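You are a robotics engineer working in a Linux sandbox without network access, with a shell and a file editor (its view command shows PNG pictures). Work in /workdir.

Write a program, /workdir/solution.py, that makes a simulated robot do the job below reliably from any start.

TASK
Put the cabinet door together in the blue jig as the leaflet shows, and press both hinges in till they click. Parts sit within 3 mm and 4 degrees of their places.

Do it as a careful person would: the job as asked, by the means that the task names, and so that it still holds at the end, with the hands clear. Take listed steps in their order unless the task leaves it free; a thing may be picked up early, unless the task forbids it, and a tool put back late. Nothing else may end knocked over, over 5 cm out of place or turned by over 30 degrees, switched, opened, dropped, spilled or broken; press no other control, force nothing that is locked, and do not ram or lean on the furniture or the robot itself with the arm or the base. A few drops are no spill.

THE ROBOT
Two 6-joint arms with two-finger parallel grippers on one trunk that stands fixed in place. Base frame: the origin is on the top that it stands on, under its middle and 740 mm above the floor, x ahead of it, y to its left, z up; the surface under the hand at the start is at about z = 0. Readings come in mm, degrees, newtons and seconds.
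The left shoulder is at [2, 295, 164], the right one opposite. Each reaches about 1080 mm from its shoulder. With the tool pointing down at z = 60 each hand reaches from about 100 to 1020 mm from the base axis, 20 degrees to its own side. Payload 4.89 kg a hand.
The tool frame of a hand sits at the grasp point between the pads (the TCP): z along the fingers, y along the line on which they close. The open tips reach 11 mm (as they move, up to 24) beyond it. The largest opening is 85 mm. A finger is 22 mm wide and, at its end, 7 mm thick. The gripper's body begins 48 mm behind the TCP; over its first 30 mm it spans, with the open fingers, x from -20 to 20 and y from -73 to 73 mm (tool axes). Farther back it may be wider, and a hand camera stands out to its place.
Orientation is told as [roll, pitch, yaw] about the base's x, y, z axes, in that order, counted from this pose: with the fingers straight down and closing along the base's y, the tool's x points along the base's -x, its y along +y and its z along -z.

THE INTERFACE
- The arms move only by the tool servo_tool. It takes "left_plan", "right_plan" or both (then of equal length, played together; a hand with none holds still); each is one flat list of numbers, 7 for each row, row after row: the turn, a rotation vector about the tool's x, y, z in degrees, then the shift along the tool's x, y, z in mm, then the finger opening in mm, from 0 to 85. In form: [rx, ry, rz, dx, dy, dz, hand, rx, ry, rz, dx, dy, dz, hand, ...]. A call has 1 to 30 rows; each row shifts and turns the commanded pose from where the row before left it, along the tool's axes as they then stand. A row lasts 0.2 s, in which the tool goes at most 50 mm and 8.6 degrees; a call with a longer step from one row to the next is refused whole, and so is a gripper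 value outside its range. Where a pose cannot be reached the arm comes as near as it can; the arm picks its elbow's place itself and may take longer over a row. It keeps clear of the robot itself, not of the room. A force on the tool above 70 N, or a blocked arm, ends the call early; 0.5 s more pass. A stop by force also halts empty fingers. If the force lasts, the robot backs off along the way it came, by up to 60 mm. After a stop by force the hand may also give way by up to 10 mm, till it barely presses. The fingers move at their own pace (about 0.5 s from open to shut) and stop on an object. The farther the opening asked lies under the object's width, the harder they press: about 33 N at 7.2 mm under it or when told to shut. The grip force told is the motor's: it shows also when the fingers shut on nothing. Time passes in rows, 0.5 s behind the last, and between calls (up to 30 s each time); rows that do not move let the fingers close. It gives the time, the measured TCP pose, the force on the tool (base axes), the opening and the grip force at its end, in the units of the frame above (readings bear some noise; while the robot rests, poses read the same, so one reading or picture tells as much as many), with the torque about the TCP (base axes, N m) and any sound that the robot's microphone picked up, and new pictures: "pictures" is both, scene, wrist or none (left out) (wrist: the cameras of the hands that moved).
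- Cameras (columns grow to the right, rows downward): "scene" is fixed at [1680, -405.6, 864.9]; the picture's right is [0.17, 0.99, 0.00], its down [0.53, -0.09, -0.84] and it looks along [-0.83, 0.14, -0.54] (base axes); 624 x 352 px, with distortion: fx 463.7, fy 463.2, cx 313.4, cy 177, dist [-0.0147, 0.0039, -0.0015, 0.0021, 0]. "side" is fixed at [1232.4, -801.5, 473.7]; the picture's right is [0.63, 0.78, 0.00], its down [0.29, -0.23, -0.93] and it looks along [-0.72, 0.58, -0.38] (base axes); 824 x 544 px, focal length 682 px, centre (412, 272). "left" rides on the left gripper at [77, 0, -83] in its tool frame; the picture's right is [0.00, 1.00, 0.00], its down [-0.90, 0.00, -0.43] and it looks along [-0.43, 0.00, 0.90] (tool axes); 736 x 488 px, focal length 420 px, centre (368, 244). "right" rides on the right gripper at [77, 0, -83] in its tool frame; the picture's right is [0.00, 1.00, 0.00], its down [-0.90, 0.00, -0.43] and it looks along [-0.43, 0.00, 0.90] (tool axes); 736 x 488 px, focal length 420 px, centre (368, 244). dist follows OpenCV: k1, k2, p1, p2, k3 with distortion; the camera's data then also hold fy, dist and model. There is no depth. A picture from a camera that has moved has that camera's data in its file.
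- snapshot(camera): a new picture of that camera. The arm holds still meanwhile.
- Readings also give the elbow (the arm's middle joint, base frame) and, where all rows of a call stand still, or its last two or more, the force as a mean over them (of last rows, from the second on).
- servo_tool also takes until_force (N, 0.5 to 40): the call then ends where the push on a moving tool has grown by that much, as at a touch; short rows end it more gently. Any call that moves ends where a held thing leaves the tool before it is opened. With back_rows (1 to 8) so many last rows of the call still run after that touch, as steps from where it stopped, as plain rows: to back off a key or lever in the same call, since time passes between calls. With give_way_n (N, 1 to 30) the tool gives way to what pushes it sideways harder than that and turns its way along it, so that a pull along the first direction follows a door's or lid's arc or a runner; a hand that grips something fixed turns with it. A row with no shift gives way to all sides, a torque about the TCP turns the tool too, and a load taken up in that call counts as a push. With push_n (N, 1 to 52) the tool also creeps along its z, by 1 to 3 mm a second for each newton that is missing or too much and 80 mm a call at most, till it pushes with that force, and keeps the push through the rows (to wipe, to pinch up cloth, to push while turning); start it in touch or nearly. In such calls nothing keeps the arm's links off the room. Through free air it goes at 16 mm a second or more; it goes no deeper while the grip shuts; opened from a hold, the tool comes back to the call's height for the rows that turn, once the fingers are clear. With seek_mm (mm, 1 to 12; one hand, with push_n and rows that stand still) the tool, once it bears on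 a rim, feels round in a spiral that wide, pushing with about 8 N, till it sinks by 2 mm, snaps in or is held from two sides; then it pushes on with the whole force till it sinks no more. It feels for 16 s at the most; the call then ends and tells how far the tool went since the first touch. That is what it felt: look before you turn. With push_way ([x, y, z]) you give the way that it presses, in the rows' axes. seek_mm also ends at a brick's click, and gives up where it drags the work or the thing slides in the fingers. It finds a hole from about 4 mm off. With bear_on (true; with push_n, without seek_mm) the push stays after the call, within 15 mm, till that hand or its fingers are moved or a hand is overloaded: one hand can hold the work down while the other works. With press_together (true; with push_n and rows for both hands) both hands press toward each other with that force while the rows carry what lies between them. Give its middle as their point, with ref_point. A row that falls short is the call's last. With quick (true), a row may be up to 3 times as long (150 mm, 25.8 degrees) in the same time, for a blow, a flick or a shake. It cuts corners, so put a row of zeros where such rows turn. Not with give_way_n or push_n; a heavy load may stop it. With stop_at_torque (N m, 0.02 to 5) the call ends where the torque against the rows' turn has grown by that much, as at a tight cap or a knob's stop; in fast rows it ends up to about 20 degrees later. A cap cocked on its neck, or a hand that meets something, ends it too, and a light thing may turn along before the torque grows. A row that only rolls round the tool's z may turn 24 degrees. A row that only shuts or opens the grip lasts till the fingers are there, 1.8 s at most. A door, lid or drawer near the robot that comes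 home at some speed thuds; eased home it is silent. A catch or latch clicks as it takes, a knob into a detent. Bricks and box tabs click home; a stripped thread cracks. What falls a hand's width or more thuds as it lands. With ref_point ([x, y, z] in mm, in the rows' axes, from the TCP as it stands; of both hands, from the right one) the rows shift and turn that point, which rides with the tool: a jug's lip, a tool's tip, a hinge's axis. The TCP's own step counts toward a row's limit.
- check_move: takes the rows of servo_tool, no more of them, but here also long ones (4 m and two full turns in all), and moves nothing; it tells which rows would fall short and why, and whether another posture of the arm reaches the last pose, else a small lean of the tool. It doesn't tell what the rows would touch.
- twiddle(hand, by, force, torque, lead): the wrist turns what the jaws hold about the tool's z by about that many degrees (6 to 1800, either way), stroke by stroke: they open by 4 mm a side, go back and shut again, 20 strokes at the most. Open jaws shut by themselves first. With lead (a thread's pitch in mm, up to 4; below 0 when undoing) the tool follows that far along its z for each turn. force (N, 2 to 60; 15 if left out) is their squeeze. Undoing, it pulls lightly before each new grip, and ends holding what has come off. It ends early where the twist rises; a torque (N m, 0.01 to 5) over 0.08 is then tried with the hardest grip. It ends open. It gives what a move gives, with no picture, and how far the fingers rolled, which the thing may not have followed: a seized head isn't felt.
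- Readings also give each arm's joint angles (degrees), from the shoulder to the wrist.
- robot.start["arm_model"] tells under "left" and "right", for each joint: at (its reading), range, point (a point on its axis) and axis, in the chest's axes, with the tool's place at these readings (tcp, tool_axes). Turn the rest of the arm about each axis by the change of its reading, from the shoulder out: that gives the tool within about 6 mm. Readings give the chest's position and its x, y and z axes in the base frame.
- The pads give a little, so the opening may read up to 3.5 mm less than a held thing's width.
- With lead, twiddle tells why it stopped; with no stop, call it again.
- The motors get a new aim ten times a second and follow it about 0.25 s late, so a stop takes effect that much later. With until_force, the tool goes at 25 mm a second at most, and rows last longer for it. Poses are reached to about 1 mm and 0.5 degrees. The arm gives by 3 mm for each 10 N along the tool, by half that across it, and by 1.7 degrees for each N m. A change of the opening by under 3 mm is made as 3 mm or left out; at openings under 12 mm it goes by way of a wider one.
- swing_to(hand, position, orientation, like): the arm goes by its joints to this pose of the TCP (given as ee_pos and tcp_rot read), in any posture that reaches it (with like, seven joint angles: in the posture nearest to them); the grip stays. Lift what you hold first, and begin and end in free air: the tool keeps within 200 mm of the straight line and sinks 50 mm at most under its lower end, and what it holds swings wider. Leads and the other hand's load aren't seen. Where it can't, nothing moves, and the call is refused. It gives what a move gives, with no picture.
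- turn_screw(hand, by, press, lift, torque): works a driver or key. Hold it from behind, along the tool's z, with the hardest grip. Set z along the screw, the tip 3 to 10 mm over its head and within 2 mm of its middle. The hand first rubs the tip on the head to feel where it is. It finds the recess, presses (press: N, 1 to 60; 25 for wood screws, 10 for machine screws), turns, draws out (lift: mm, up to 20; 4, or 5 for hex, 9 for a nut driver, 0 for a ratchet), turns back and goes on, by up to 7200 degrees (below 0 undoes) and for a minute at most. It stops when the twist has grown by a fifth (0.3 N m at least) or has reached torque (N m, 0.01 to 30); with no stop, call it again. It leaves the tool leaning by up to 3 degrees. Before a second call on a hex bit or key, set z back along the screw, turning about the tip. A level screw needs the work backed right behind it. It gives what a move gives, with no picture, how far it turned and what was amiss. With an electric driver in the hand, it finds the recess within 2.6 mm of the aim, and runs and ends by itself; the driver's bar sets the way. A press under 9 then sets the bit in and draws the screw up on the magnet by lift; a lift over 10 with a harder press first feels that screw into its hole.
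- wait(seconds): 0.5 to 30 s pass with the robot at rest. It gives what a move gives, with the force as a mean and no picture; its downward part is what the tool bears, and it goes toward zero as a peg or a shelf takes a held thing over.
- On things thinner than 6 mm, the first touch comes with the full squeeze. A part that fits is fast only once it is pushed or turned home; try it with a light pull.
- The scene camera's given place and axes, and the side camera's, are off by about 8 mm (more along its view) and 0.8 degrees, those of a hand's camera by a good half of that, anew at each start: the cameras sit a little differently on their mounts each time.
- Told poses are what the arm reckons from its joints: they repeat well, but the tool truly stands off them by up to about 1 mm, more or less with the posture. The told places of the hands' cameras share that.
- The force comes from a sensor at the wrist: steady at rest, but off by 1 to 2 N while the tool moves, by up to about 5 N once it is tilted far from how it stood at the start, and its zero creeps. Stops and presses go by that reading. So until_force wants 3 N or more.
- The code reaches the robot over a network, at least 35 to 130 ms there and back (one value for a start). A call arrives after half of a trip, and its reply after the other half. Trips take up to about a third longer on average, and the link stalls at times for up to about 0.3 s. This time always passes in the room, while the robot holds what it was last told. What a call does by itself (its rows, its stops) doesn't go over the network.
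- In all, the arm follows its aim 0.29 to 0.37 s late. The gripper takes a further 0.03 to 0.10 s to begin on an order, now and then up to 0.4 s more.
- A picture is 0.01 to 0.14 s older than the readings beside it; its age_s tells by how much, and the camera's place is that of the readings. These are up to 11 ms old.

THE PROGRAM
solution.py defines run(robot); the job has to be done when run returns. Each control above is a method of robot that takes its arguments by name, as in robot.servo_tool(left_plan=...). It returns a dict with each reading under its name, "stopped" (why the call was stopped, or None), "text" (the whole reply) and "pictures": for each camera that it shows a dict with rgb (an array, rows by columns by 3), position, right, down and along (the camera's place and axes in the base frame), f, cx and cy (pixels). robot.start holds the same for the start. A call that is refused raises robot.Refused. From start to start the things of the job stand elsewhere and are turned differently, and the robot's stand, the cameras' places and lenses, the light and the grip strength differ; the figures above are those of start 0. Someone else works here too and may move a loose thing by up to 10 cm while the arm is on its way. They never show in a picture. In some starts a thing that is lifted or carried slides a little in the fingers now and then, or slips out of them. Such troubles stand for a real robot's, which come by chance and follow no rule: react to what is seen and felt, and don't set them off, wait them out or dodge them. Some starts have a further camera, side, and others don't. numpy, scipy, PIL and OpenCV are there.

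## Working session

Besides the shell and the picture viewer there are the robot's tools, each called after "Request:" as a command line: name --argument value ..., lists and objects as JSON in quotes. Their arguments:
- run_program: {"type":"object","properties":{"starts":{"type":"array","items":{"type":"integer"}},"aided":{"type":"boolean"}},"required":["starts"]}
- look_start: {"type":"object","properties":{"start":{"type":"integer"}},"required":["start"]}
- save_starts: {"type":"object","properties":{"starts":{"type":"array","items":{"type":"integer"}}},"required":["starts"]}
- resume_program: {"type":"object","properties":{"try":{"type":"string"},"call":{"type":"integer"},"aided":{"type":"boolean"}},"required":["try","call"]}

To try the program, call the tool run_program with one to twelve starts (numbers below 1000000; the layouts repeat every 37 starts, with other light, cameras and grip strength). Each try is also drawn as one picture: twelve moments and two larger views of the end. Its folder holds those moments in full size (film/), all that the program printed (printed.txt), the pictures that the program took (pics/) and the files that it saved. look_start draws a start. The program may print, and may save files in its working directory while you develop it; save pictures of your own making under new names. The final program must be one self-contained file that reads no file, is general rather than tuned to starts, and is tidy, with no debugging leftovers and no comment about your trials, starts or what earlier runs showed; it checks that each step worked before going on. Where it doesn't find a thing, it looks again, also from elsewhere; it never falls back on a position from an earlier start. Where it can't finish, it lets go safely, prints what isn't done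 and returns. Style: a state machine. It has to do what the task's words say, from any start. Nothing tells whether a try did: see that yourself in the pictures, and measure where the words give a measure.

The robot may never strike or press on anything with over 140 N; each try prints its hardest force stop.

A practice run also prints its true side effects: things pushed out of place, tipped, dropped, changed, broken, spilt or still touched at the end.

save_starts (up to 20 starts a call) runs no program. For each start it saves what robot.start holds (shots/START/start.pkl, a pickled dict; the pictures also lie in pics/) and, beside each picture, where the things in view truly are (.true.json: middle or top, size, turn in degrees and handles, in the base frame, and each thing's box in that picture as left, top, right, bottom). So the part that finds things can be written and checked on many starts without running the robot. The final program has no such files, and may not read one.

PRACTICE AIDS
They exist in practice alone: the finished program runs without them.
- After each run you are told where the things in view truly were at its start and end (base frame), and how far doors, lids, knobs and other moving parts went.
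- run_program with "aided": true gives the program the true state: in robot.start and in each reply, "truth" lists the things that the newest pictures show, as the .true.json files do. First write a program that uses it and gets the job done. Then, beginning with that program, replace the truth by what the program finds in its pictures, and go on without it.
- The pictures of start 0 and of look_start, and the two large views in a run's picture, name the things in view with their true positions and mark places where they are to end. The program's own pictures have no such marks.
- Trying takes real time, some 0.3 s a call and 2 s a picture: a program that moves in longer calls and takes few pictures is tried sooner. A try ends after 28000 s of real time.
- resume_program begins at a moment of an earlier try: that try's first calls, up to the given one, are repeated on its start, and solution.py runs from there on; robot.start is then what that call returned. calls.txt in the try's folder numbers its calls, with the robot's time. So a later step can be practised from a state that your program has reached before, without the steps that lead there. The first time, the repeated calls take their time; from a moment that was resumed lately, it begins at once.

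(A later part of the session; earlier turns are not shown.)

```bash
cd /workdir && cat src/p3_robot.py src/p5_arm.py
```

```text
# ---------------------------------------------------------------- the robot's build

HANDS = ('left', 'right')
DOWN = np.diag([-1.0, 1, -1, 1])
MIRROR = np.diag([1.0, -1, 1, 1])
CAMERA = axes((-0.4288, 0, 0.9034), Y, (77, 0, -83))
UPPER_ARM, FOREARM, SIDESTEP, WRIST, TOOL = 425.0, 392.0, 134.0, 100.0, 242.0
# Joint ranges, narrowed to one posture that stays off the singular ones.
JOINT_LOW = np.array([-120, -60, 6, -64, 12, -173.0])
JOINT_HIGH = np.array([120, 108, 160, 254, 168, 173.0])
JOINT_SPARE = np.array([4, 4, 8, 4, 4, 5.0])    # what a pose to work in keeps from their ends
PARKED = {'left': shift(400, 440, 400) @ DOWN, 'right': shift(400, -440, 400) @ DOWN}
TRUNK = np.array([(0, 0, z, 75.0) for z in range(0, 900, 60)])


def tip_reach(opening):
    """How far the finger tips stand beyond the TCP."""
    return np.sqrt(57.15 ** 2 - (opening / 2 - 5.2) ** 2) - 32.7


def gripper_clouds(opening):
    y, z = opening / 2, tip_reach(opening)
    clouds = [prism(0, (-19, 19), [(-20, -48), (20, -48), (44, -82), (38, -102), (-38, -102), (-44, -82)])]
    for s in SIDES:
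        clouds += [box((-11, 11), (s * y, s * (y + 7.3)), (z - 37.5, z)),
                   box((-8, 8), (s * (y + 7), s * (y + 13.5)), (z - 38, z - 6)),
                   prism(0, (-19, 19), [(s * (y + 1), z - 38), (s * (y + 14), z - 38), (s * (y + 32), z - 45),
                                        (s * (65 + opening / 10), -72), (s * 40, -88), (s * 7, -80)])]
    return clouds


def gripper_balls(opening):
    """Balls (place, radius) that fill the gripper and its camera, in the tool's frame."""
    y, z = opening / 2, tip_reach(opening)
    balls = [(0, 0, -h, 42) for h in (120, 150, 180)] + [(84, 0, -99, 24), (55, 0, -114, 13), (-41, 0, -101, 28)]
    for s in SIDES:
        balls += [(x, s * (y + 3.6), z - h, 3.7) for x in (-7.5, 0, 7.5) for h in (3.3, 9, 16, 24, 33)]
        balls += [(x, s * (y + 9.5), z - h, 4.3) for x in (-4, 4) for h in (10, 17, 24, 31)]
        inner = np.linspace((y + 7.5, z - 44), (13, -72), 4)
        outer = np.linspace((y + 23, z - 51), (57 + opening / 10, -70), 4)
        balls += [(x, s * a, b, 8.5) for x in (-11, 11) for a, b in np.vstack([inner, outer])]
        balls += [(0, s * 8, -66, 19), (0, s * 30, -84, 21)]
    return np.array(balls, float)


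class Linkage:
    """The kinematics of one arm; the left one is the right one's mirror image."""

    def __init__(self, hand, start):
        self.flip = MIRROR if hand == 'left' else np.eye(4)
        foot = np.add(start['chest position'], start['arm_model'][hand]['point'][0])
        self.base = self.flip[:3, :3] @ foot

    def _frames(self, q):
        q = np.atleast_2d(q)
        turret = shift(self.base) @ turn(Z, q[:, 0])
        upper = turret @ turn(Y, q[:, 1])
        fore = upper @ shift(0, 0, UPPER_ARM) @ turn(Y, q[:, 2])
        wrist = fore @ shift(0, SIDESTEP, FOREARM) @ turn(Y, -q[:, 3])
        tool = wrist @ shift(WRIST, 0, 0) @ turn(X, 90 - q[:, 4]) @ turn(Z, -q[:, 5]) @ DOWN @ shift(0, 0, TOOL)
        return turret, upper, fore, wrist, tool

    def tool(self, q):
        return self.flip @ self._frames(q)[-1] @ self.flip

    def balls(self, q):
        """Balls that fill the links: foot 4, upper arm 10, forearm 13, wrist 8."""
        links = ([(0, 0, -110, 70), (0, 0, -50, 66), (0, 0, 15, 66), (0, 70, 0, 64)],
                 [(0, 138, h, 50) for h in range(70, 360, 56)]
                 + [(0, 150, 0, 70), (0, 150, UPPER_ARM, 70), (0, 80, UPPER_ARM, 62), (0, 20, UPPER_ARM, 62)],
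                 [(0, 7, h, 44) for h in range(55, 360, 38)] + [(0, -22, FOREARM, 48)]
                 + [(0, y, FOREARM, 62) for y in (15, 55, 95)],
                 [(x, 0, 0, 46) for x in (-25, 10, 45, 75)],
                 [(0, 0, -h, 45) for h in (210, 240, 260, 275)])
        rows = []
        for T, link in zip(self._frames(q), map(np.array, links)):
            places = moved(self.flip @ T, link[:, :3])
            rows.append(np.concatenate([places, np.broadcast_to(link[:, 3:], places.shape[:2] + (1,))], -1))
        return np.concatenate(rows, 1)

    def joints(self, T, spare=0):
        """Joint angles for tool poses; a row of NaN where there are none."""
        T = (self.flip @ T @ self.flip).reshape(-1, 4, 4)
        w = T[:, :3, 3] - TOOL * T[:, :3, 2] - self.base
        with np.errstate(invalid='ignore'):
            reach = np.hypot(w[:, 0], w[:, 1])
            q0 = np.arctan2(w[:, 1], w[:, 0]) - np.arcsin(SIDESTEP / reach)
            M = turn(Z, -np.degrees(np.nan_to_num(q0))) @ T @ DOWN
            pitch = np.arctan2(M[:, 0, 2], M[:, 2, 2])
            x = np.sqrt(reach ** 2 - SIDESTEP ** 2) - WRIST * np.cos(pitch)
            z = w[:, 2] + WRIST * np.sin(pitch)
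            q2 = np.arccos((x * x + z * z - UPPER_ARM ** 2 - FOREARM ** 2) / (2 * UPPER_ARM * FOREARM))
            q1 = np.arctan2(x, z) - np.arctan2(FOREARM * np.sin(q2), UPPER_ARM + FOREARM * np.cos(q2))
            q = np.degrees(np.c_[q0, q1, q2, q1 + q2 - pitch, np.arccos(np.clip(-M[:, 1, 2], -1, 1)),
                                 -np.arctan2(M[:, 1, 0], M[:, 1, 1])])
        q[:, 3] = (q[:, 3] + 90) % 360 - 90
        q[~((q >= JOINT_LOW + spare) & (q <= JOINT_HIGH - spare)).all(1)] = np.nan
        return q


def ball_gap(a, b):
    """The least gap between two sets of balls, for each row of the first."""
    apart = np.linalg.norm(a[..., :, None, :3] - b[..., None, :, :3], axis=-1)
    return (apart - a[..., :, None, 3] - b[..., None, :, 3]).min((-1, -2))


class Space:
    """The room that one arm has among the things and beside the other arm."""

    LINK_MARGIN = 6.0

    def __init__(self, linkage, solids, neighbour, opening, load=None, kit=None):
        self.linkage, self.solids, self.kit = linkage, solids, kit
        self.neighbour = np.vstack([neighbour, TRUNK])
        self.hand = gripper_balls(opening)
        self.load = np.zeros((0, 4)) if load is None else np.c_[load, np.zeros(len(load))]

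    def clearance(self, q):
        """The least gap to anything for each row of joint angles; -99 for a row of NaN."""
        q = np.atleast_2d(q)
        gaps = np.full(len(q), -99.0)
        valid = ~np.isnan(q).any(1)
        if not valid.any():
            return gaps
        links, T = self.linkage.balls(q[valid]), self.linkage.tool(q[valid])
        ridden = np.vstack([self.hand, self.load])
        hand = np.concatenate([moved(T, ridden[:, :3]), np.tile(ridden[:, 3:], (len(T), 1, 1))], -1)
        free = np.concatenate([links[:, 4:] + [0, 0, 0, self.LINK_MARGIN], hand], 1)
        things = (self.solids.distance(free[..., :3]) - free[..., 3]).min(1)
        coarse = np.concatenate([links[:, 4:], hand[:, :6], hand[:, 6::4]], 1)
        apart = np.array([(cdist(balls[:, :3], self.neighbour[:, :3]) - self.neighbour[:, 3]).min(1)
                          for balls in coarse.swapaxes(0, 1)]).T
        robot = np.min([(apart - coarse[..., 3]).min(1), ball_gap(coarse[:, 18:], links[:, :14]) - 12,
                        ball_gap(coarse[:, 30:], links[:, 14:23])], 0)
        gaps[valid] = np.minimum(things, np.where(robot > 22, np.inf, robot - 22))
        if len(self.load) and self.kit is not None:
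            middle = moved(inv(self.kit) @ T, self.load[:, :3].mean(0)[None])[:, 0]
            gaps[np.flatnonzero(valid)[middle[:, 1] < -215]] = -99
        return gaps

    def line(self, A, B):
        """Joint angles along the tool's straight way from A to B, or None."""
        distance, angle = gap(A, B)
        q = self.linkage.joints(between(A, B, np.linspace(0, 1, 2 + int(max(distance / 6, angle / 2)))))
        return None if np.isnan(q).any() or abs(np.diff(q, axis=0)).max() > 20 else q

    @staticmethod
    def sweep(a, b):
        return np.linspace(a, b, 2 + int(np.max(abs(b - a) / [0.7, 0.7, 0.8, 2, 2, 4])))

    def is_free(self, path, margin):
        return (path is not None and self.clearance(path[::8]).min() >= margin
                and self.clearance(path).min() >= margin)

    def crossings(self, A, B):
        """Ways from A to B: straight, straight with the wrist unwinding, and by the joints."""
        yield self.line(A, B)
        a, b = self.linkage.joints(np.stack([A, B]))
        if not np.isnan(a + b).any():
            sweep = self.sweep(a, b)
            T = self.linkage.tool(sweep)
            T[:, :3, 3] = np.linspace(A[:3, 3], B[:3, 3], len(T))
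            q = self.linkage.joints(T)
            if not np.isnan(q).any() and abs(np.diff(q, axis=0)).max() < 20:
                yield q
            yield sweep

    def route(self, A, B, margin=12.0):
        """A free way between two tool poses, as low as it can be, or None."""
        ends = self.linkage.joints(np.stack([A, B]), -2 * JOINT_SPARE).clip(JOINT_LOW + 0.1, JOINT_HIGH - 0.1)
        if np.isnan(ends).any():
            return None
        A, B = self.linkage.tool(ends)
        tight = np.minimum(self.clearance(ends) - 1, margin)
        low, high = sorted([A[2, 3], B[2, 3]])
        for level in [0] + [z for z in np.arange(low + 30, 460, 35) if z > high - 200]:
            over_a, over_b = (shift(0, 0, max(level - T[2, 3], 0)) @ T for T in (A, B))
            up, down = self.line(A, over_a), self.line(over_b, B)
            if self.is_free(up, tight[0]) and self.is_free(down, tight[1]):
                need = min(margin, *(self.clearance(np.stack([up[-1], down[0]])) - 1)) if level == 0 else margin
                for across in self.crossings(over_a, over_b):
                    if self.is_free(across, need):
                        return np.vstack([up, across, down])
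        return self.wander(*ends, tight.min())

    def wander(self, a, b, margin):
        """A free way by the joints over one or two random stops, or None."""
        middle = (a + b) / 2 - [0, 12, 5, 0, 0, 0]
        stops = np.clip(middle + RNG.normal(size=(150, 6)) * [22, 18, 22, 35, 25, 50], JOINT_LOW, JOINT_HIGH)
        stops = stops[self.clearance(stops) > margin + 10]
        stops = stops[np.argsort((abs(stops - a) + abs(stops - b)).sum(1))][:40]
        from_a, to_b = [], []
        for q in stops:
            if self.is_free(self.sweep(a, q), margin):
                from_a.append(q)
            if self.is_free(self.sweep(q, b), margin):
                to_b.append(q)
        pairs = sorted(itertools.product(from_a, to_b), key=lambda pair: abs(pair[0] - pair[1]).sum())
        for p, q in pairs[:30]:
            if self.is_free(self.sweep(p, q), margin):
                return np.vstack([self.sweep(a, p), self.sweep(p, q), self.sweep(q, b)])
        return None


# ---------------------------------------------------------------- moving

STIFFNESS = 6.6         # N for each mm that the tool gives sideways
SENSOR = 0.135          # m from the wrist's force sensor to the TCP


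class Trouble(Exception):
    """A step did not work."""


class Arm:
    """One arm with its gripper and camera."""

    def __init__(self, cell, hand):
        self.cell, self.hand = cell, hand
        self.linkage = Linkage(hand, cell.robot.start)
        self.aim = self.tool            # the commanded pose
        self.asked = 85.0               # the commanded opening
        self.held = self.grasp = self.width = None      # the part, its pose in the tool's frame, the opening
        self.stopped, self.claims, self.rest = None, (), np.zeros((2, 3))

    def reading(self, name):
        return np.array(self.cell.readings[f'{self.hand}_{name}'], float)

    @property
    def tool(self):
        turned = Rotation.from_euler('xyz', self.reading('tcp_rot'), degrees=True)
        return pose(turned.as_matrix(), self.reading('ee_pos')) @ DOWN

    @property
    def opening(self):
        return float(np.clip(self.reading('opening'), 0, 85))

    @property
    def felt(self):
        """The force and the torque on the tool beyond those at the last taring."""
        return np.array([self.reading('ft_force'), self.reading('ft_torque')]) - self.rest

    @property
    def joints(self):
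        return np.delete(self.reading('joint angles'), 2)

    @property
    def is_parked(self):
        return gap(self.tool, PARKED[self.hand])[0] < 10

    @property
    def mate(self):
        return self.cell.arms[HANDS[self.hand == 'left']]

    def balls(self, T=None):
        """Balls that fill the arm as it stands, or with its tool at this pose."""
        q, T = (self.joints, self.tool) if T is None else (self.linkage.joints(T), T)
        hand = gripper_balls(self.opening)
        links = np.zeros((0, 4)) if np.isnan(q).any() else self.linkage.balls(q)[0]
        return np.vstack([links, np.c_[moved(T, hand[:, :3]), hand[:, 3]]])

    @contextlib.contextmanager
    def supposed(self, *tools):
        """Lets the other arm plan as if this one stood at these tool poses."""
        before, self.claims = self.claims, tools
        try:
            yield
        finally:
            self.claims = before

    def alone(self):
        """Lets this arm plan as if the other one were parked."""
        return self.mate.supposed(PARKED[self.mate.hand])

    def play(self, poses, **options):
        """One call that leads the commanded pose through these poses, a row for each."""
        chain = np.concatenate([self.aim[None], poses])
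        steps = to_step(inv(chain[:-1]) @ chain[1:])
        rows = np.c_[steps[:, 3:], steps[:, :3], np.full(len(steps), self.asked)]
        reply = self.cell.call('servo_tool', **{f'{self.hand}_plan': rows.ravel().tolist()}, **options)
        self.stopped = reply['stopped'] or next((key for key in reply if 'out of reach' in key or 'leant' in key), None)
        self.aim = self.tool if self.stopped else poses[-1]
        if self.stopped and "row's line" in self.stopped:
            line = np.concatenate([between(a, b, np.linspace(0, 1, 21)) for a, b in zip(chain, chain[1:])])
            self.aim = line[np.add(*gap(line, self.tool)).argmin()]
        if self.held:
            self.held.pose = self.tool @ self.grasp
            if self.opening < self.width - 4:
                part, self.width = self.held, self.opening
                if self.opening < 2.5 or 'left the tool' in str(self.stopped):
                    self.held = part.pose = None
                raise Trouble(f'the {part.kind} slipped in the {self.hand} hand')
        return not self.stopped

    def follow(self, way, pace, turn_pace, **options):
        """Goes through closely spaced poses, easing in and out; the paces are per row."""
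        way = np.concatenate([self.aim[None], way])
        distance, angle = gap(way[:-1], way[1:])
        done = np.r_[0, np.cumsum(np.maximum(distance / pace, angle / turn_pace) + 1e-6)]
        legs = int(np.ceil(done[-1] / 25))
        length = done[-1] / legs
        count = int(np.ceil(length)) + (4 if pace > 5 else 0)
        speeds = np.minimum(np.minimum(np.arange(1, count + 1), np.arange(count, 0, -1)), 4 if pace > 5 else 1)
        for leg in range(legs):
            marks = np.interp((leg + np.cumsum(speeds) / speeds.sum()) * length, done, np.arange(len(way)))
            before = np.minimum(marks.astype(int), len(way) - 2)
            poses = np.stack([between(way[i], way[i + 1], m - i) for i, m in zip(before, marks)])
            if not self.play(poses, **options):
                return False
        return True

    def slide(self, T, pace=10.0, **options):
        """Goes straight to a pose; tells whether it got there unstopped."""
        return self.follow(between(self.aim, T, np.linspace(0, 1, 9)[1:]), pace, min(pace / 2, 6), **options)

    def feel(self, T, force=6.0, pace=2.0):
        """Goes slowly to a pose, stopping at a touch; tells whether it got there."""
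        return self.slide(T, pace, until_force=force)

    def nudge(self, change):
        """Moves the commanded pose a short way, by a change in the base frame, and rests to read the force."""
        T = change @ self.aim
        rows = 1 + int(gap(self.aim, T)[0] / 3)
        self.play(between(self.aim, T, np.minimum(np.arange(1, rows + 4) / rows, 1)))

    def tare(self):
        self.play(np.stack([self.aim] * 5))
        self.rest = self.rest + self.felt

    def steer(self, T, point, axis):
        """Brings a point of the tool's frame to where a pose puts it, above all along one axis.

        The arm moves in small jumps, so this takes some tries.  It doesn't fight a touch.
        """
        tries = []
        for _ in range(6):
            off = moved(self.tool, point[None])[0] - moved(T, point[None])[0] - self.felt[0] / STIFFNESS
            tilt = gap(self.tool, T)[1] / 0.45
            tries.append((max(abs(off @ axis) / 0.3, np.linalg.norm(off) / 1.1, tilt), self.aim))
            if tries[-1][0] < 1:
                return
            self.nudge(T @ inv(self.tool) if tilt > 1 and len(tries) < 3 else shift(-off))
        self.nudge(min(tries, key=lambda one: one[0])[1] @ inv(self.aim))

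    def settle(self, T, within=0.9):
        """In free air: takes up what the measured pose is off by."""
        for _ in range(2):
            distance, angle = gap(self.tool, T)
            if distance < within and angle < 0.35:
                return
            self.aim = self.tool
            self.slide(T)

    def grip(self, opening):
        self.asked = float(np.clip(opening, 0, 85))
        self.play(np.stack([self.aim] * 4))

    def let_go(self):
        self.held = None
        self.grip(self.opening + 14)
        self.withdraw()

    def withdraw(self):
        self.feel(self.aim @ shift(0, 0, -BACKING[-1]), 10, 5)

    def travel(self, T, way=None):
        """Goes to a pose by a free way."""
        if way is None:
            way = self.cell.space(self).route(self.tool, T)
        if way is None:
            raise Trouble(f'no free way for the {self.hand} arm')
        poses = self.linkage.tool(way)
        poses[:, :3, 3] += T[:3, 3] - poses[-1, :3, 3]
        if not self.follow(poses[1:], *((28, 6) if self.held else (42, 7.5))):
            raise Trouble(f'the {self.hand} arm did not get through: {self.stopped}')
        self.settle(T, 1.5)


class Cell:
    """The robot and what it knows of the things around it."""

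    def __init__(self, robot):
        self.robot, self.readings = robot, robot.start
        self.arms = {hand: Arm(self, hand) for hand in HANDS}
        self.mounts = {hand: np.eye(4) for hand in HANDS}
        self.kit = Thing('kit')
        self.parts = []
        self.unknown = None             # the space of things that are not found yet
        self.clicks = 0

    def call(self, control, **arguments):
        try:
            self.readings = getattr(self.robot, control)(**arguments)
        except self.robot.Refused as refusal:
            raise Trouble(f'{control} was refused: {refusal}')
        self.clicks += any(sound in str(self.readings.get('heard')) for sound in ('snap', 'click'))
        return self.readings

    def things(self, without=()):
        return [self.kit] + [p for p in self.parts if p.pose is not None and p not in without]

    def space(self, arm, opening=None, without=(), load=None):
        """The room for an arm, with what it holds or with the given points as its load."""
        fixed = (TABLE + LEAFLET_SPACE).at(self.kit.pose)
        if self.unknown:
            fixed = fixed + self.unknown
        if load is None and arm.held:
            load = moved(arm.grasp, arm.held.shape.feelers)
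        solids = solids_of(self.things((arm.held, *without)), fixed)
        neighbour = np.vstack([arm.mate.balls(T) for T in arm.mate.claims or [None]])
        return Space(arm.linkage, solids, neighbour, arm.opening if opening is None else opening, load, self.kit.pose)

    def blockers(self, camera):
        """The camera's own fingers, in its frame, and balls for the rest of the robot."""
        balls = np.vstack([arm.balls() for arm in self.arms.values() if arm.hand != camera])
        if camera not in HANDS:
            return None, balls
        arm = self.arms[camera]
        fingers = Solids.around(gripper_clouds(arm.opening)).at(inv(CAMERA @ self.mounts[camera]))
        return fingers, np.vstack([balls, arm.balls()[:26]])

    def view(self, camera, picture=None):
        picture = picture or self.robot.snapshot(camera=camera)['pictures'][camera]
        return View(picture, camera, self.mounts.get(camera, np.eye(4)), *self.blockers(camera))

    def first_view(self, arm, tools):
        """A picture from the first of these tool poses that the arm gets to; None if there is none."""
        space = self.space(arm)
        for T in tools[:6]:
            way = space.route(arm.tool, T)
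            if way is not None:
                arm.travel(T, way)
                return self.view(arm.hand)
        return None

    def look_from(self, arm, eye, target, down):
        """A picture from the free pose nearest to the wished one (kit frame)."""
        spread = np.linspace(0, 1, 400)[:, None]
        eyes = np.add(eye, RNG.normal(size=(400, 3)) * spread * 70)
        downs = down + RNG.normal(size=(400, 3)) * spread * 0.5
        along = unit(target - eyes)
        tools = self.kit.pose @ axes(along, np.cross(downs, along), eyes) @ inv(CAMERA)
        return self.first_view(arm, tools[self.space(arm).clearance(arm.linkage.joints(tools, JOINT_SPARE)) > 20])

    def look_at(self, arm, thing, count, focus=None, steepest=0.6, earlier=()):
        """Pictures of a thing, each from where it adds most to what the ones before tell about its pose."""
        views = []
        for _ in range(count):
            view = self.first_view(arm, self.viewpoints(arm, thing, [*earlier, *views], focus, steepest))
            views += [view] if view else []
        return views

    def viewpoints(self, arm, thing, earlier, focus, steepest):
        points = thing.shape.corners if focus is None else focus
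        away = unit(RNG.normal(size=(5000, 3)))
        away = away[away[:, 2] > steepest]
        targets = RNG.dirichlet(np.full(len(points), 1.5 / len(points)), len(away)) @ moved(thing.pose, points)
        eyes = targets + away * (205 + RNG.exponential(60, (len(away), 1)))
        cameras = axes(-away, RNG.normal(size=away.shape), eyes) @ turn(X, -9)
        tools = cameras @ inv(CAMERA)
        q = arm.linkage.joints(tools, JOINT_SPARE)
        effort = abs(q - arm.joints) @ [1, 1, 1, 0.5, 0.5, 0.4]
        some = np.argsort(effort)[:900]
        some = some[self.space(arm).clearance(q[some]) > 22]
        some = RNG.permutation(some[:400])[:150]

        solids, like = solids_of(self.things()), self.robot.start['pictures'][arm.hand]
        known = np.diag(FREE ** -2) + sum(view.knowledge(thing, solids) for view in earlier)
        levers = np.concatenate([np.broadcast_to(np.eye(3), (len(points), 3, 3)),
                                 np.radians(np.cross(points[:, None], np.eye(3)))], 2).reshape(-1, 6)
        fingers, balls = self.blockers(arm.hand)
        costs = []
        for i in some:
            sight = Sight(cameras[i], (like['f'], like['cx'], like['cy']), like['rgb'].shape[1::-1], fingers, balls[:-26])
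            doubt = np.linalg.inv(known + sight.knowledge(thing, solids))
            costs.append(np.log(((levers @ doubt) * levers).sum()) + effort[i] / 700)
        return tools[some[np.argsort(costs)]]

    def park(self, arm):
        """Takes an arm out of the other one's way."""
        if not arm.is_parked:
            arm.travel(PARKED[arm.hand])
```

```bash
cd /workdir && cat src/p4_vision.py src/p4b_search.py
```

```text
# ---------------------------------------------------------------- seeing

class Thing:
    """A shape at a pose.  slack is how far a fit may move it: mm and degrees on its own axes."""

    def __init__(self, kind, T=None, slack=None):
        self.kind, self.pose, self.slack = kind, T, slack
        self.shape = KIT if kind == 'kit' else SHAPES[kind]
        self.support = self.seen = self.merit = 0.0

    @property
    def middle(self):
        return moved(self.pose, self.shape.middle[None])[0]

    @property
    def solids(self):
        return self.shape.solids.at(self.pose)

    @property
    def evidence(self):
        """Edges that were found speak for the pose, those that were missed against it."""
        return (self.support - 0.6) * self.seen

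    @contextlib.contextmanager
    def supposed(self, T):
        before, self.pose = self.pose, T
        try:
            yield
        finally:
            self.pose = before


def solids_of(things, base=None):
    return Solids((base.faces if base else []) + [f for thing in things for f in thing.solids.faces])


class Sight:
    """A camera's place and lens, and what of the robot stands in its way."""

    def __init__(self, T, lens, size, fingers=None, balls=None):
        self.pose, self.lens, self.size = T, np.array(lens, float), np.array(size)
        self.fingers, self.balls = fingers, balls

    def local(self, points):
        return (points - self.pose[:3, 3]) @ self.pose[:3, :3]

    def pixels(self, points):
        p = self.local(points)
        return p[..., :2] / np.maximum(p[..., 2:], 1) * self.lens[0] + self.lens[1:]

    def rays(self, pixels):
        return np.c_[(pixels - self.lens[1:]) / self.lens[0], np.ones(len(pixels))] @ self.pose[:3, :3].T

    def robot_hit(self, rays):
        """Per ray: the share of its length at which it meets the robot."""
        share = np.full(len(rays), np.inf)
        if self.fingers is not None:
            share = self.fingers.hit(np.zeros(3), rays @ self.pose[:3, :3], 1.2)[0]
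        if self.balls is not None:
            to, length = self.balls[:, :3] - self.pose[:3, 3], np.linalg.norm(rays, axis=1)
            along = (rays / length[:, None]).astype(np.float32) @ to.T.astype(np.float32)
            inside = along ** 2 - ((to ** 2).sum(1) - self.balls[:, 3] ** 2).astype(np.float32)
            enter = np.where((inside > 0) & (along > 0), along - np.sqrt(abs(inside)), np.inf)
            share = np.minimum(share, enter.min(1) / length)
        return share

    def shows(self, points, solids):
        uv = self.pixels(points)
        shown = ((uv > 5) & (uv < self.size - 6)).all(1) & (self.local(points)[:, 2] > 25)
        rays = points[shown] - self.pose[:3, 3]
        shown[shown] = (solids.hit(self.pose[:3, 3], rays, -0.12)[0] >= 1) & (self.robot_hit(rays) >= 1)
        return shown

    def lone_edges(self, thing, solids):
        """Which edge points show, and for each of them 1 / the number of edges that run together there."""
        world = moved(thing.pose, thing.shape.edges)
        shown = self.shows(world, solids)
        if shown.sum() < 3:
            return shown, np.ones(shown.sum())
        uv, along = self.edge_terms(thing, shown)[:2]
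        world, tangents = world[shown], thing.shape.tangents[shown] @ thing.pose[:3, :3].T
        spacing = thing.shape.step * self.lens[0] / self.local(world)[:, 2]
        i, j = cKDTree(uv).query_pairs(np.median(spacing) / 2 + 3, output_type='ndarray').T
        apart = uv[j] - uv[i]
        together = ((abs((along[i] * along[j]).sum(1)) > 0.9) & (abs((apart * along[i]).sum(1)) < spacing[i] / 2)
                    & (abs(apart[:, 0] * along[i, 1] - apart[:, 1] * along[i, 0]) < 2.5)
                    & (np.linalg.norm(np.cross(world[j] - world[i], tangents[i]), axis=1) > 0.8))
        return shown, 1 / (1 + np.bincount(np.r_[i[together], j[together]], minlength=len(uv)))

    def edge_terms(self, thing, chosen):
        """For edge points: pixel, direction in the picture, and how the distance across the
        edge changes with a step of the thing and with a step of the camera."""
        points, R = thing.shape.edges[chosen], thing.pose[:3, :3]
        world = moved(thing.pose, points)
        uv, p = self.pixels(world), self.local(world)
        along = (self.pixels(world + 0.1 * thing.shape.tangents[chosen] @ R.T) - uv) * p[:, 2:] / self.lens[0] * 10
        facing = np.clip(np.linalg.norm(along, axis=1) * 2 - 0.3, 0, 1)
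        along = unit(along)
        across = np.c_[-along[:, 1], along[:, 0]]
        g = np.c_[across, -(across * p[:, :2]).sum(1) / p[:, 2]] * self.lens[0] / p[:, 2:]
        h = g @ self.pose[:3, :3].T @ R
        return uv, along, facing, np.c_[h, np.radians(np.cross(points, h))], -np.c_[g, np.radians(np.cross(p, g))]

    def knowledge(self, thing, solids):
        """The information matrix that this sight gives about the thing's pose."""
        shown, lone = self.lone_edges(thing, solids)
        if len(lone) < 3:
            return np.zeros((6, 6))
        _, _, facing, J, _ = self.edge_terms(thing, shown)
        sharp = J.T @ (J * (0.02 * thing.shape.step * facing * lone ** 2)[:, None])
        return sharp @ np.linalg.inv(np.eye(6) + np.diag([0.02] * 3 + [0.005] * 3) @ sharp)


class View(Sight):
    """A picture with its camera's pose."""

    def __init__(self, picture, camera, mount=np.eye(4), fingers=None, balls=None):
        rgb = np.ascontiguousarray(picture['rgb'][..., :3], np.uint8)
        f, cx, cy = picture['f'], picture['cx'] - 0.5, picture['cy'] - 0.5
        if picture.get('dist') is not None:
            lens = np.array([[f, 0, cx], [0, picture.get('fy', f), cy], [0, 0, 1.0]])
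            plain = np.array([[f, 0, cx], [0, f, cy], [0, 0, 1.0]])
            rgb = cv2.undistort(rgb, lens, np.array(picture['dist'], float), None, plain)
        turned = Rotation.from_matrix(np.array([picture[k] for k in ('right', 'down', 'along')]).T)
        self.told, self.camera = pose(turned.as_matrix(), picture['position']), camera
        super().__init__(self.told @ mount, (f, cx, cy), rgb.shape[1::-1], fingers, balls)
        self.wobble = np.zeros(6)
        self.image = cv2.GaussianBlur(rgb.astype(np.float32), (0, 0), 0.7)

    def tints(self):
        """Per pixel: log red over green, log blue over green, log green."""
        log = np.log(cv2.GaussianBlur(self.image, (0, 0), 0.9) + 4)
        return log[..., 0] - log[..., 1], log[..., 2] - log[..., 1], log[..., 1]

    def edge_offsets(self, uv, along, reach):
        """How far across each expected edge the picture's edge lies, and how clear it is."""
        across = np.c_[-along[:, 1], along[:, 0]]
        steps = np.arange(-reach - 1, reach + 1.01, 0.5)
        profile = 0
        for k in (-2, 0, 2):
            at = (uv[:, None] + steps[:, None] * across[:, None] + k * along[:, None]).astype(np.float32)
            profile = profile + cv2.remap(self.image, at[..., 0], at[..., 1], cv2.INTER_CUBIC,
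                                          borderMode=cv2.BORDER_REPLICATE) / 3
        slope = np.linalg.norm(profile[:, 2:] - profile[:, :-2], axis=2)
        before, here, after, steps = slope[:, :-2], slope[:, 1:-1], slope[:, 2:], steps[2:-2]
        peaks = (here > before) & (here >= after) & (here > 3)
        merit = peaks * np.sqrt(here) * np.exp(-0.5 * (steps / (0.6 * reach)) ** 2)
        best = (np.arange(len(uv)), merit.argmax(1))
        bend = np.minimum(before[best] - 2 * here[best] + after[best], -1e-6)
        offset = steps[best[1]] + np.clip(0.25 * (before[best] - after[best]) / bend, -0.5, 0.5)
        return offset, (merit[best] > 0) * np.minimum(here[best] / 14, 1)


WOBBLE = np.array([0.45] * 3 + [0.06] * 3)      # the arm's true pose about its told one
MOUNT_SLACK = np.array([4.0, 4.0, 8.0] + [0.5] * 3)


def align(views, things, reaches, mounts=None, hiding=(), wobble=False):
    """Moves the things that have slack till their edges lie on those in the pictures.

    The other things are landmarks; the hiding ones only stand in the way.  With wobble, each
    camera's pose is fitted too, and with mounts its seat on the hand.  Each thing is told the
    share of its visible edges that were found (support), and how many edges show (seen).
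    """
    loose = [t for t in things if t.slack is not None]
    cameras = list(mounts or ())
    shaky = views if wobble else []
    slack = np.concatenate([t.slack for t in loose] + [MOUNT_SLACK] * len(cameras) + [WOBBLE] * len(shaky))
    blocks = np.arange(len(slack)).reshape(-1, 6)
    origins = [t.pose for t in loose]
    seats = [view.pose @ inv(from_step(view.wobble)) for view in shaky]
    state = np.concatenate([np.zeros(6 * len(loose))] + [to_step(mounts[c]) for c in cameras]
                           + [view.wobble for view in shaky])
    for turn_number, reach in enumerate(reaches):
        if turn_number in (0, len(reaches) // 2, len(reaches) - 1):
            solids = solids_of([*things, *hiding])
            edges = [[view.lone_edges(thing, solids) for thing in things] for view in views]
        normal, pull = np.diag(slack ** -2.0), -state / slack ** 2
        found, visible = np.zeros((2, len(things)))
        for v, view in enumerate(views):
            for i, (thing, (shown, lone)) in enumerate(zip(things, edges[v])):
                if len(lone) < 3:
                    continue
                uv, along, facing, by_thing, by_camera = view.edge_terms(thing, shown)
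                offset, clear = view.edge_offsets(uv, along, reach)
                weight = 0.15 * clear * facing * lone ** 2 / (1 + (offset / (0.3 * reach)) ** 2)
                counts = facing * lone * thing.shape.weights[shown]
                close = abs(offset) < np.maximum(1.2, 0.45 * np.linalg.norm(by_thing[:, :3], axis=1))
                found[i] += counts @ (np.minimum(2 * clear, 1) * close)
                visible[i] += counts.sum()
                terms = [(blocks[len(loose) + len(cameras) + v], by_camera)] if wobble else []
                if view.camera in cameras:
                    terms.append((blocks[len(loose) + cameras.index(view.camera)], by_camera))
                if thing in loose:
                    terms.append((blocks[loose.index(thing)], by_thing))
                if terms:
                    index, J = np.concatenate([t[0] for t in terms]), np.hstack([t[1] for t in terms])
                    normal[np.ix_(index, index)] += J.T @ (J * weight[:, None])
                    pull[index] += J.T @ (weight * offset)
        state = state + np.linalg.solve(normal, pull) * (1.5 if reach > 2 else 1)
        steps = state.reshape(-1, 6)
        for thing, origin, step in zip(loose, origins, steps):
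            thing.pose = origin @ from_step(step)
        for camera, step in zip(cameras, steps[len(loose):]):
            mounts[camera] = from_step(step)
        for view, seat, step in zip(shaky, seats, steps[len(loose) + len(cameras):]):
            view.wobble = step
            view.pose = (view.told @ mounts[view.camera] if view.camera in cameras else seat) @ from_step(step)
    for i, thing in enumerate(things):
        thing.support, thing.seen = found[i] / max(visible[i], 1), visible[i]


def judged(kind, T, views, hiding):
    """A thing at this pose that is told how well the pictures bear it out."""
    thing = Thing(kind, T, np.full(6, 0.1))
    align(views, [thing], [2], hiding=hiding)
    return thing


def lookup(image, uv):
    """The image's values at pixels, and which pixels lie in it."""
    size = np.array(image.shape[1::-1])
    inside = ((uv > 0) & (uv < size - 1)).all(-1)
    at = (np.clip(uv, 0, size - 1) + 0.5).astype(np.int32)
    return image[at[..., 1], at[..., 0]], inside


def climb(poses, merit, spreads, keep, tries=16):
    """Improves the best poses by random steps of shrinking spread; the best comes first."""
    for spread, count in zip(spreads, keep):
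        poses = poses[np.argsort(-merit(poses, spread))[:count]]
        for _ in range(3):
            steps = RNG.normal(size=(len(poses), tries, 6)) * spread * (RNG.random((len(poses), tries, 6)) < 0.6)
            steps[:, 0] = 0
            near = poses[:, None] @ from_step(steps.reshape(-1, 6)).reshape(-1, tries, 4, 4)
            best = merit(near.reshape(-1, 4, 4), spread).reshape(-1, tries).argmax(1)
            poses = near[np.arange(len(poses)), best]
    return poses[np.argsort(-merit(poses, spreads[-1]))]


def spot_kit(views):
    """The kit's rough pose, from the green of the board and the blue of the jig."""
    board = np.array([(x, y, 12) for x in np.linspace(-395, 395, 24) for y in np.linspace(-148, 148, 9)
                      if abs(x) > 185 or y < 0])
    rim = np.array([(x, y, 0) for x in np.linspace(-410, 410, 24) for y in (-182, 182)]
                   + [(x, y, 0) for x in (-432, 432) for y in np.linspace(-160, 160, 12)])
    jig = np.array([(x, y, 24) for x in np.linspace(-165, 165, 10) for y in (18, 70, 122)]
                   + [(s * 155, 60, z) for s in SIDES for z in np.linspace(60, 215, 10)])
    maps = []
    for view in views:
        red, blue, _ = view.tints()
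        is_blue = (blue - red > 0.35) & (blue > 0.08)
        maps.append((((red < -0.05) & (blue < -0.05)).astype(np.float32), is_blue.astype(np.float32)))

    def merit(poses, _=None):
        total = 0
        for points, colour, sign in ((board, 0, 1), (rim, 0, -1), (jig, 1, 1)):
            world = moved(poses, points)
            seen = [lookup(m[colour], view.pixels(world)) for view, m in zip(views, maps)]
            count = sum(inside.sum(1) for _, inside in seen)
            total = total + sign * sum((value * inside).sum(1) for value, inside in seen) / (count + len(points) / 4)
        return total

    grid = box(np.arange(200, 900, 50), np.arange(-600, 600, 50), (0,))
    poses = (shift(grid)[:, None] @ turn(Z, np.arange(0, 360, 15))).reshape(-1, 4, 4)
    flat = np.array([1, 1, 0, 0, 0, 0.25])
    return climb(poses, merit, [25 * flat, 10 * flat, 3 * flat], [30, 8, 3])[0]


# ---------------------------------------------------------------- finding the parts

class Clues:
    """What one picture says about where a part may be: pixels that nothing known explains, and edges."""

    CELL = 4

    def __init__(self, view, kit, known, near=None):
        self.view = view
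        self.range = view.pose[2, 3] - 30 if near is None else max(view.local(near)[2], 80)
        columns, rows = view.size // self.CELL
        grid = np.stack(np.meshgrid(np.arange(columns), np.arange(rows)), -1).reshape(-1, 2)
        rays, eye = view.rays((grid + 0.5) * self.CELL - 0.5), view.pose[:3, 3]
        depth, which = solids_of([kit] + known).hit(eye, rays)
        ground = np.where(which < 0, 3, np.append(KIT_COLOURS, 4)[np.minimum(which, len(KIT_COLOURS))])
        robot = view.robot_hit(rays)
        table = moved(inv(kit.pose), eye + rays * (-eye[2] / np.minimum(rays[:, 2:], -1e-6)))
        beyond = (abs(table[:, 0]) > 640) | (table[:, 1] < -330) | (table[:, 1] > np.where(table[:, 0] < 10, 175, 230))
        ground[(ground == 3) & beyond] = 4
        ground[robot < depth] = 4

        def spread_out(values):
            return cv2.resize(values.reshape(rows, columns), tuple(view.size), interpolation=cv2.INTER_NEAREST)

        red, blue, light = view.tints()
        green = (red < -0.05) & (blue < -0.12) & (light > 3.8)
        if green.sum() < 500:
            red, blue, light = red + 0.17, blue + 0.29, light - 4.8
        else:
            red, blue, light = (c - np.median(c[green]) for c in (red, blue, light))
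        unlike = [(np.hypot(red, blue) - 0.13) / 0.05, (0.3 - blue + red) / 0.15,
                  np.maximum((light + 0.1) / 0.15, np.minimum(red - blue - 0.15, light + 0.8) / 0.08),
                  (np.maximum(blue + 0.12, 0) * 0.85 + (0.39 - red) * 0.55 - 0.12) / 0.06, np.zeros_like(red)]
        self.strange = np.ones_like(red)
        for colour, measure in enumerate(unlike):
            near = cv2.dilate(spread_out((ground == colour).astype(np.uint8)), np.ones((5, 5))) > 0
            self.strange[near] = np.clip(measure[near], -1, self.strange[near])
        self.depth = spread_out(np.minimum(depth, robot).astype(np.float32))

        gx, gy = (cv2.Sobel(np.log(view.image + 12), cv2.CV_32F, *d) / 8 for d in ((1, 0), (0, 1)))
        grain = np.stack([(gy * gy - gx * gx).sum(2), -2 * (gx * gy).sum(2)], -1)
        power = np.linalg.norm(grain, axis=2, keepdims=True)
        self.grains = {0: grain / (power + 0.004)}

    def grain(self, level):
        """The edges' doubled directions, blurred over 2 ** level pixels."""
        if level not in self.grains:
            self.grains[level] = cv2.GaussianBlur(self.grains[0], (0, 0), 2 ** level) * np.hypot(1, 0.7 * 2 ** level)
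        return self.grains[level]

    def _sample(self, image, p):
        uv = p[..., :2] / np.maximum(p[..., 2:], 1) * self.view.lens[0] + self.view.lens[1:]
        depth, inside = lookup(self.depth, uv)
        return lookup(image, uv)[0], inside & (p[..., 2] < depth + 8) & (p[..., 2] > 25)

    def at(self, points):
        value, shown = self._sample(self.strange, self.view.local(points))
        return value * shown

    def merit(self, shape, poses, blur, count):
        """For each pose: how well the shape covers strange pixels, and its edges lie on edges."""
        merits = np.zeros(len(poses))
        middles = moved(poses, shape.middle[None])[:, 0]
        uv, distance = self.view.pixels(middles), self.view.local(middles)[:, 2]
        border = np.ptp(shape.corners, axis=0).max() / 2 * self.view.lens[0] / np.maximum(distance[:, None], 1)
        near = ((uv > -border) & (uv < self.view.size + border)).all(1) & (distance > 0)
        if not near.any():
            return merits
        M = (inv(self.view.pose) @ poses[near]).astype(np.float32)
        turned = M[:, :3, :3].swapaxes(1, 2)
        p = moved(M, shape.skin[:count].astype(np.float32))
        facing = -(shape.normals[:count].astype(np.float32) @ turned * p).sum(2) / np.linalg.norm(p, axis=2)
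        value, shown = self._sample(self.strange, p)
        nearness = np.minimum(self.range / np.maximum(p[..., 2], 1), 1.5) ** 2
        cover = (np.maximum(facing, 0) * nearness * value * shown).mean(1)

        some = shape.outline[:count]
        p, t = moved(M, shape.edges[some].astype(np.float32)), shape.tangents[some].astype(np.float32) @ turned
        front = np.minimum(*((shape.sides[some, k].astype(np.float32) @ turned * p).sum(2) for k in (0, 1))) < 0
        dx, dy = (t[..., k] - p[..., k] / np.maximum(p[..., 2], 1) * t[..., 2] for k in (0, 1))
        length = np.hypot(dx, dy) + 1e-6
        level = int(np.clip(np.round(np.log2(blur * self.view.lens[0] / np.median(distance[near]))), 0, 4))
        grain, shown = self._sample(self.grain(level), p)
        match = np.clip((grain[..., 0] * (dx * dx - dy * dy) + grain[..., 1] * 2 * dx * dy) / length ** 2, -0.2, 0.9)
        merits[near] = 2.5 * cover + 2.5 * ((match - 0.15) * length * front * shown).mean(1)
        return merits


RESTS = {'plain stile': [(Z, 2), (-Z, 2), (Y, 1), (-Y, 1)],
         'bored stile': [(Z, 2), (-Z, 2), (Y, 1), (-Y, 1)],
         'panel': [(Z, 2), (Y, 2)],
         'rail': [(Y, 6), (X, 1), (-X, 1), (Z, 1), (Y + Z, 1), (Z - Y, 1)],
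         'hinge': [(Z, 12), (-Z, 2), (Y, 1), (-Y, 1), (X, 1)]}      # a part's upward axis, and how usual it is
TWINS = {'plain stile': [turn(X, 180)], 'bored stile': [turn(X, 180), turn(Y, 180), turn(Z, 180)],
         'panel': [], 'rail': [turn(Z, 180)], 'hinge': []}           # turns that leave the outline nearly alike
FREE = np.array([8.0] * 3 + [8.0] * 3)


def guesses(kind, clue, count):
    """Resting poses that put the part on strange pixels, along the edges there; and the points at those pixels."""
    shape, view = SHAPES[kind], clue.view
    rows, columns = np.nonzero(cv2.erode(clue.strange, np.ones((4, 4))) > 0.5)
    if not len(rows):
        return np.zeros((0, 4, 4)), np.zeros((0, 3))
    pixels = np.c_[columns, rows][RNG.integers(0, len(rows), count)]
    grain = lookup(clue.grain(3), pixels)[0]
    angle = np.arctan2(grain[:, 1], grain[:, 0]) / 2
    drop, aside = (view.rays(uv) for uv in (pixels, pixels + np.c_[np.cos(angle), np.sin(angle)]))
    drop, aside = (rays / np.minimum(rays[:, 2:], -1e-3) for rays in (drop, aside))
    yaw = np.degrees(np.arctan2(*(aside - drop).T[1::-1])) + 90 * RNG.integers(0, 4, count)
    wild = RNG.random((count, 1)) ** 2 * (0.25 if 'stile' in kind else 1)
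    ups, shares = map(np.array, zip(*RESTS[kind]))
    ups = ups[RNG.choice(len(ups), count, p=shares / shares.sum())]
    lean = from_step(RNG.normal(size=(count, 6)) * wild * [0, 0, 0, 22, 22, 25])
    poses = turn(Z, yaw) @ lean @ inv(axes(ups, np.where(ups[:, :1] == 0, X, Y)))
    floor = RNG.choice([0, 12, 12, 12], count) + RNG.exponential(12, count) * (RNG.random(count) < 0.4)
    poses[:, 2, 3] = floor - moved(poses, shape.corners[::3])[..., 2].min(1)
    spots = moved(poses, shape.skin[RNG.integers(0, len(shape.skin), (count, 3))])
    spots = spots[np.arange(count), spots[..., 2].argmax(1)]
    points = view.pose[:3, 3] + drop * (spots[:, 2:] - view.pose[2, 3])
    return shift(points - spots) @ poses, points


def distinct(poses, count):
    """The first poses that differ from each other."""
    chosen = []
    for T in poses:
        if len(chosen) < count and all(gap(T, U)[0] > 3 or gap(T, U)[1] > 4 for U in chosen):
            chosen.append(T)
    return chosen


def best_fit(kind, poses, clues, hiding, spreads, keep, resting=True):
    """Brings rough poses to fit the pictures; gives the best as a thing."""
    shape, views = SHAPES[kind], [clue.view for clue in clues]
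    lever = np.minimum(np.degrees(2.5 / np.sqrt(np.ptp(shape.corners, axis=0) ** 2 @ (1 - np.eye(3)))), 2)

    solids = solids_of(hiding, TABLE.at(hiding[0].pose))
    probes = np.vstack([shape.corners[RNG.permutation(len(shape.corners))[:30]], shape.skin[:20]])

    def merit(poses, spread, count=90):
        total = sum(clue.merit(shape, poses, 0.8 * spread[0], count) for clue in clues)
        if resting and len(poses) < 3000:
            points = moved(poses, probes)
            height = solids.near(points[:, 0], 320).distance(points).min(1)
            total -= 0.1 * np.maximum(-height - 1 - spread[0] / 2, 0) + 0.03 * np.maximum(height - 5 - spread[0], 0)
        return total

    def polished(T):
        thing = Thing(kind, T, FREE)
        align(views, [thing], [5, 4, 4, 3, 3, 2, 2], hiding=hiding)
        thing.merit = max(merit(thing.pose[None], [1.0], 600)[0], 0) ** 0.5 * thing.support
        return thing

    steps = [s * np.r_[1, 1, 1, lever] for s in spreads]
    things = [polished(T) for T in distinct(climb(poses, merit, steps, keep), 4)]
    best = max(things, key=lambda thing: thing.merit)
    for twin in [np.eye(4)] + TWINS[kind]:
        shaken = best.pose @ twin @ from_step(RNG.normal(size=(12, 6)) * 2 * steps[-1])
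        things += [polished(T) for T in [best.pose @ twin] + distinct(climb(shaken, merit, steps[-2:], [12, 6]), 2)]
    top = max(thing.merit for thing in things)
    return max((thing for thing in things if thing.merit >= 0.95 * top), key=lambda thing: thing.evidence)


def search(kind, views, kit, known, near=None):
    """Looks for a part of this kind among what the known things leave unexplained; None if it isn't there."""
    clues = [Clues(view, kit, known, near) for view in views]
    for _ in range(3):
        poses, points = map(np.concatenate, zip(*(guesses(kind, clue, 32000 // len(clues)) for clue in clues)))
        votes, local = np.array([clue.at(points) for clue in clues]), moved(inv(kit.pose), points)
        good = (abs(local[:, 0]) < 620) & (abs(local[:, 1] + 30) < 250)
        if near is not None:
            good &= np.linalg.norm(points[:, :2] - near[:2], axis=1) < 280
        liking = votes.sum(0) + 2 * np.minimum(votes, 0).sum(0) + RNG.normal(size=len(points)) * 1.5
        poses = poses[good][np.argsort(-liking[good])[:8000]]
        if kind == 'panel':
            poses = np.concatenate([poses, [kit.pose @ PANEL_CLIPS]])
        if len(poses):
            thing = best_fit(kind, poses, clues, [kit] + known, [7, 4, 2, 1], [120, 50, 20, 10])
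            if is_credible(thing, clues, [kit] + known):
                return thing
    return None


def refit(part, views, kit, known):
    """The part as these pictures show it near its known pose; None if it isn't there."""
    clues = [Clues(view, kit, known, part.middle) for view in views]
    poses = part.pose @ from_step(RNG.normal(size=(40, 6)) * np.linspace(0, 4, 40)[:, None])
    thing = best_fit(part.kind, poses, clues, [kit] + known, [2, 1], [16, 8])
    return thing if is_credible(thing, clues, [kit] + known, 3) else None


def is_credible(thing, clues, hiding, trust=0):
    """Whether the thing's edges were found, and its faces lie on pixels that nothing else explains.

    trust counts as so many such pixels, for a thing that is expected there.
    """
    points, normals = moved(thing.pose, thing.shape.skin), thing.shape.normals @ thing.pose[:3, :3].T
    solids, votes = solids_of([thing] + hiding), []
    for clue in clues:
        facing = (normals * unit(clue.view.pose[:3, 3] - points)).sum(1)
        votes.append(clue.at(points) * clue.view.shows(points, solids) * facing ** 2)
    thing.cover = (np.maximum(votes, 0).sum() + trust) / max(np.abs(votes).sum() + trust, 2)
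    return thing.seen > 60 and thing.support > 0.62 and thing.cover > (0.5 if thing.kind == 'hinge' else 0.72)


def likeliest(part, poses, views, hiding):
    """Of the part's fits that begin at these poses, the pose that the pictures bear out best."""
    rivals = [Thing(part.kind, T, part.slack) for T in poses]
    for rival in rivals:
        align(views, [rival], [5, 4, 3, 3, 2, 2], hiding=hiding)
    return max(rivals, key=lambda rival: rival.evidence - 1.5 * gap(rival.pose, part.pose)[0]).pose


def slid_poses(part, tool, views, kit, known):
    """The likeliest poses of a held part that may have slid and turned between the fingers."""
    clues = [Clues(view, kit, known, part.middle) for view in views]
    pads, closing = tool @ shift(0, 0, 8), abs(tool[:3, 1] @ part.pose[:3, :3]) > 0.7
    steps = RNG.normal(size=(4000, 6)) * [10, 0, 10, 0, 14, 0]
    lever = np.degrees(2.5 / np.linalg.norm(np.ptp(part.shape.corners, axis=0)))
    poses = climb(pads @ from_step(steps) @ inv(pads) @ part.pose,
                  lambda poses, spread: sum(clue.merit(part.shape, poses, 0.8 * spread.max(), 120) for clue in clues),
                  [s * np.r_[~closing, closing * min(lever, 1)] for s in (3, 1.5, 0.7)], [60, 30, 16])
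    return distinct(poses, 4)
```

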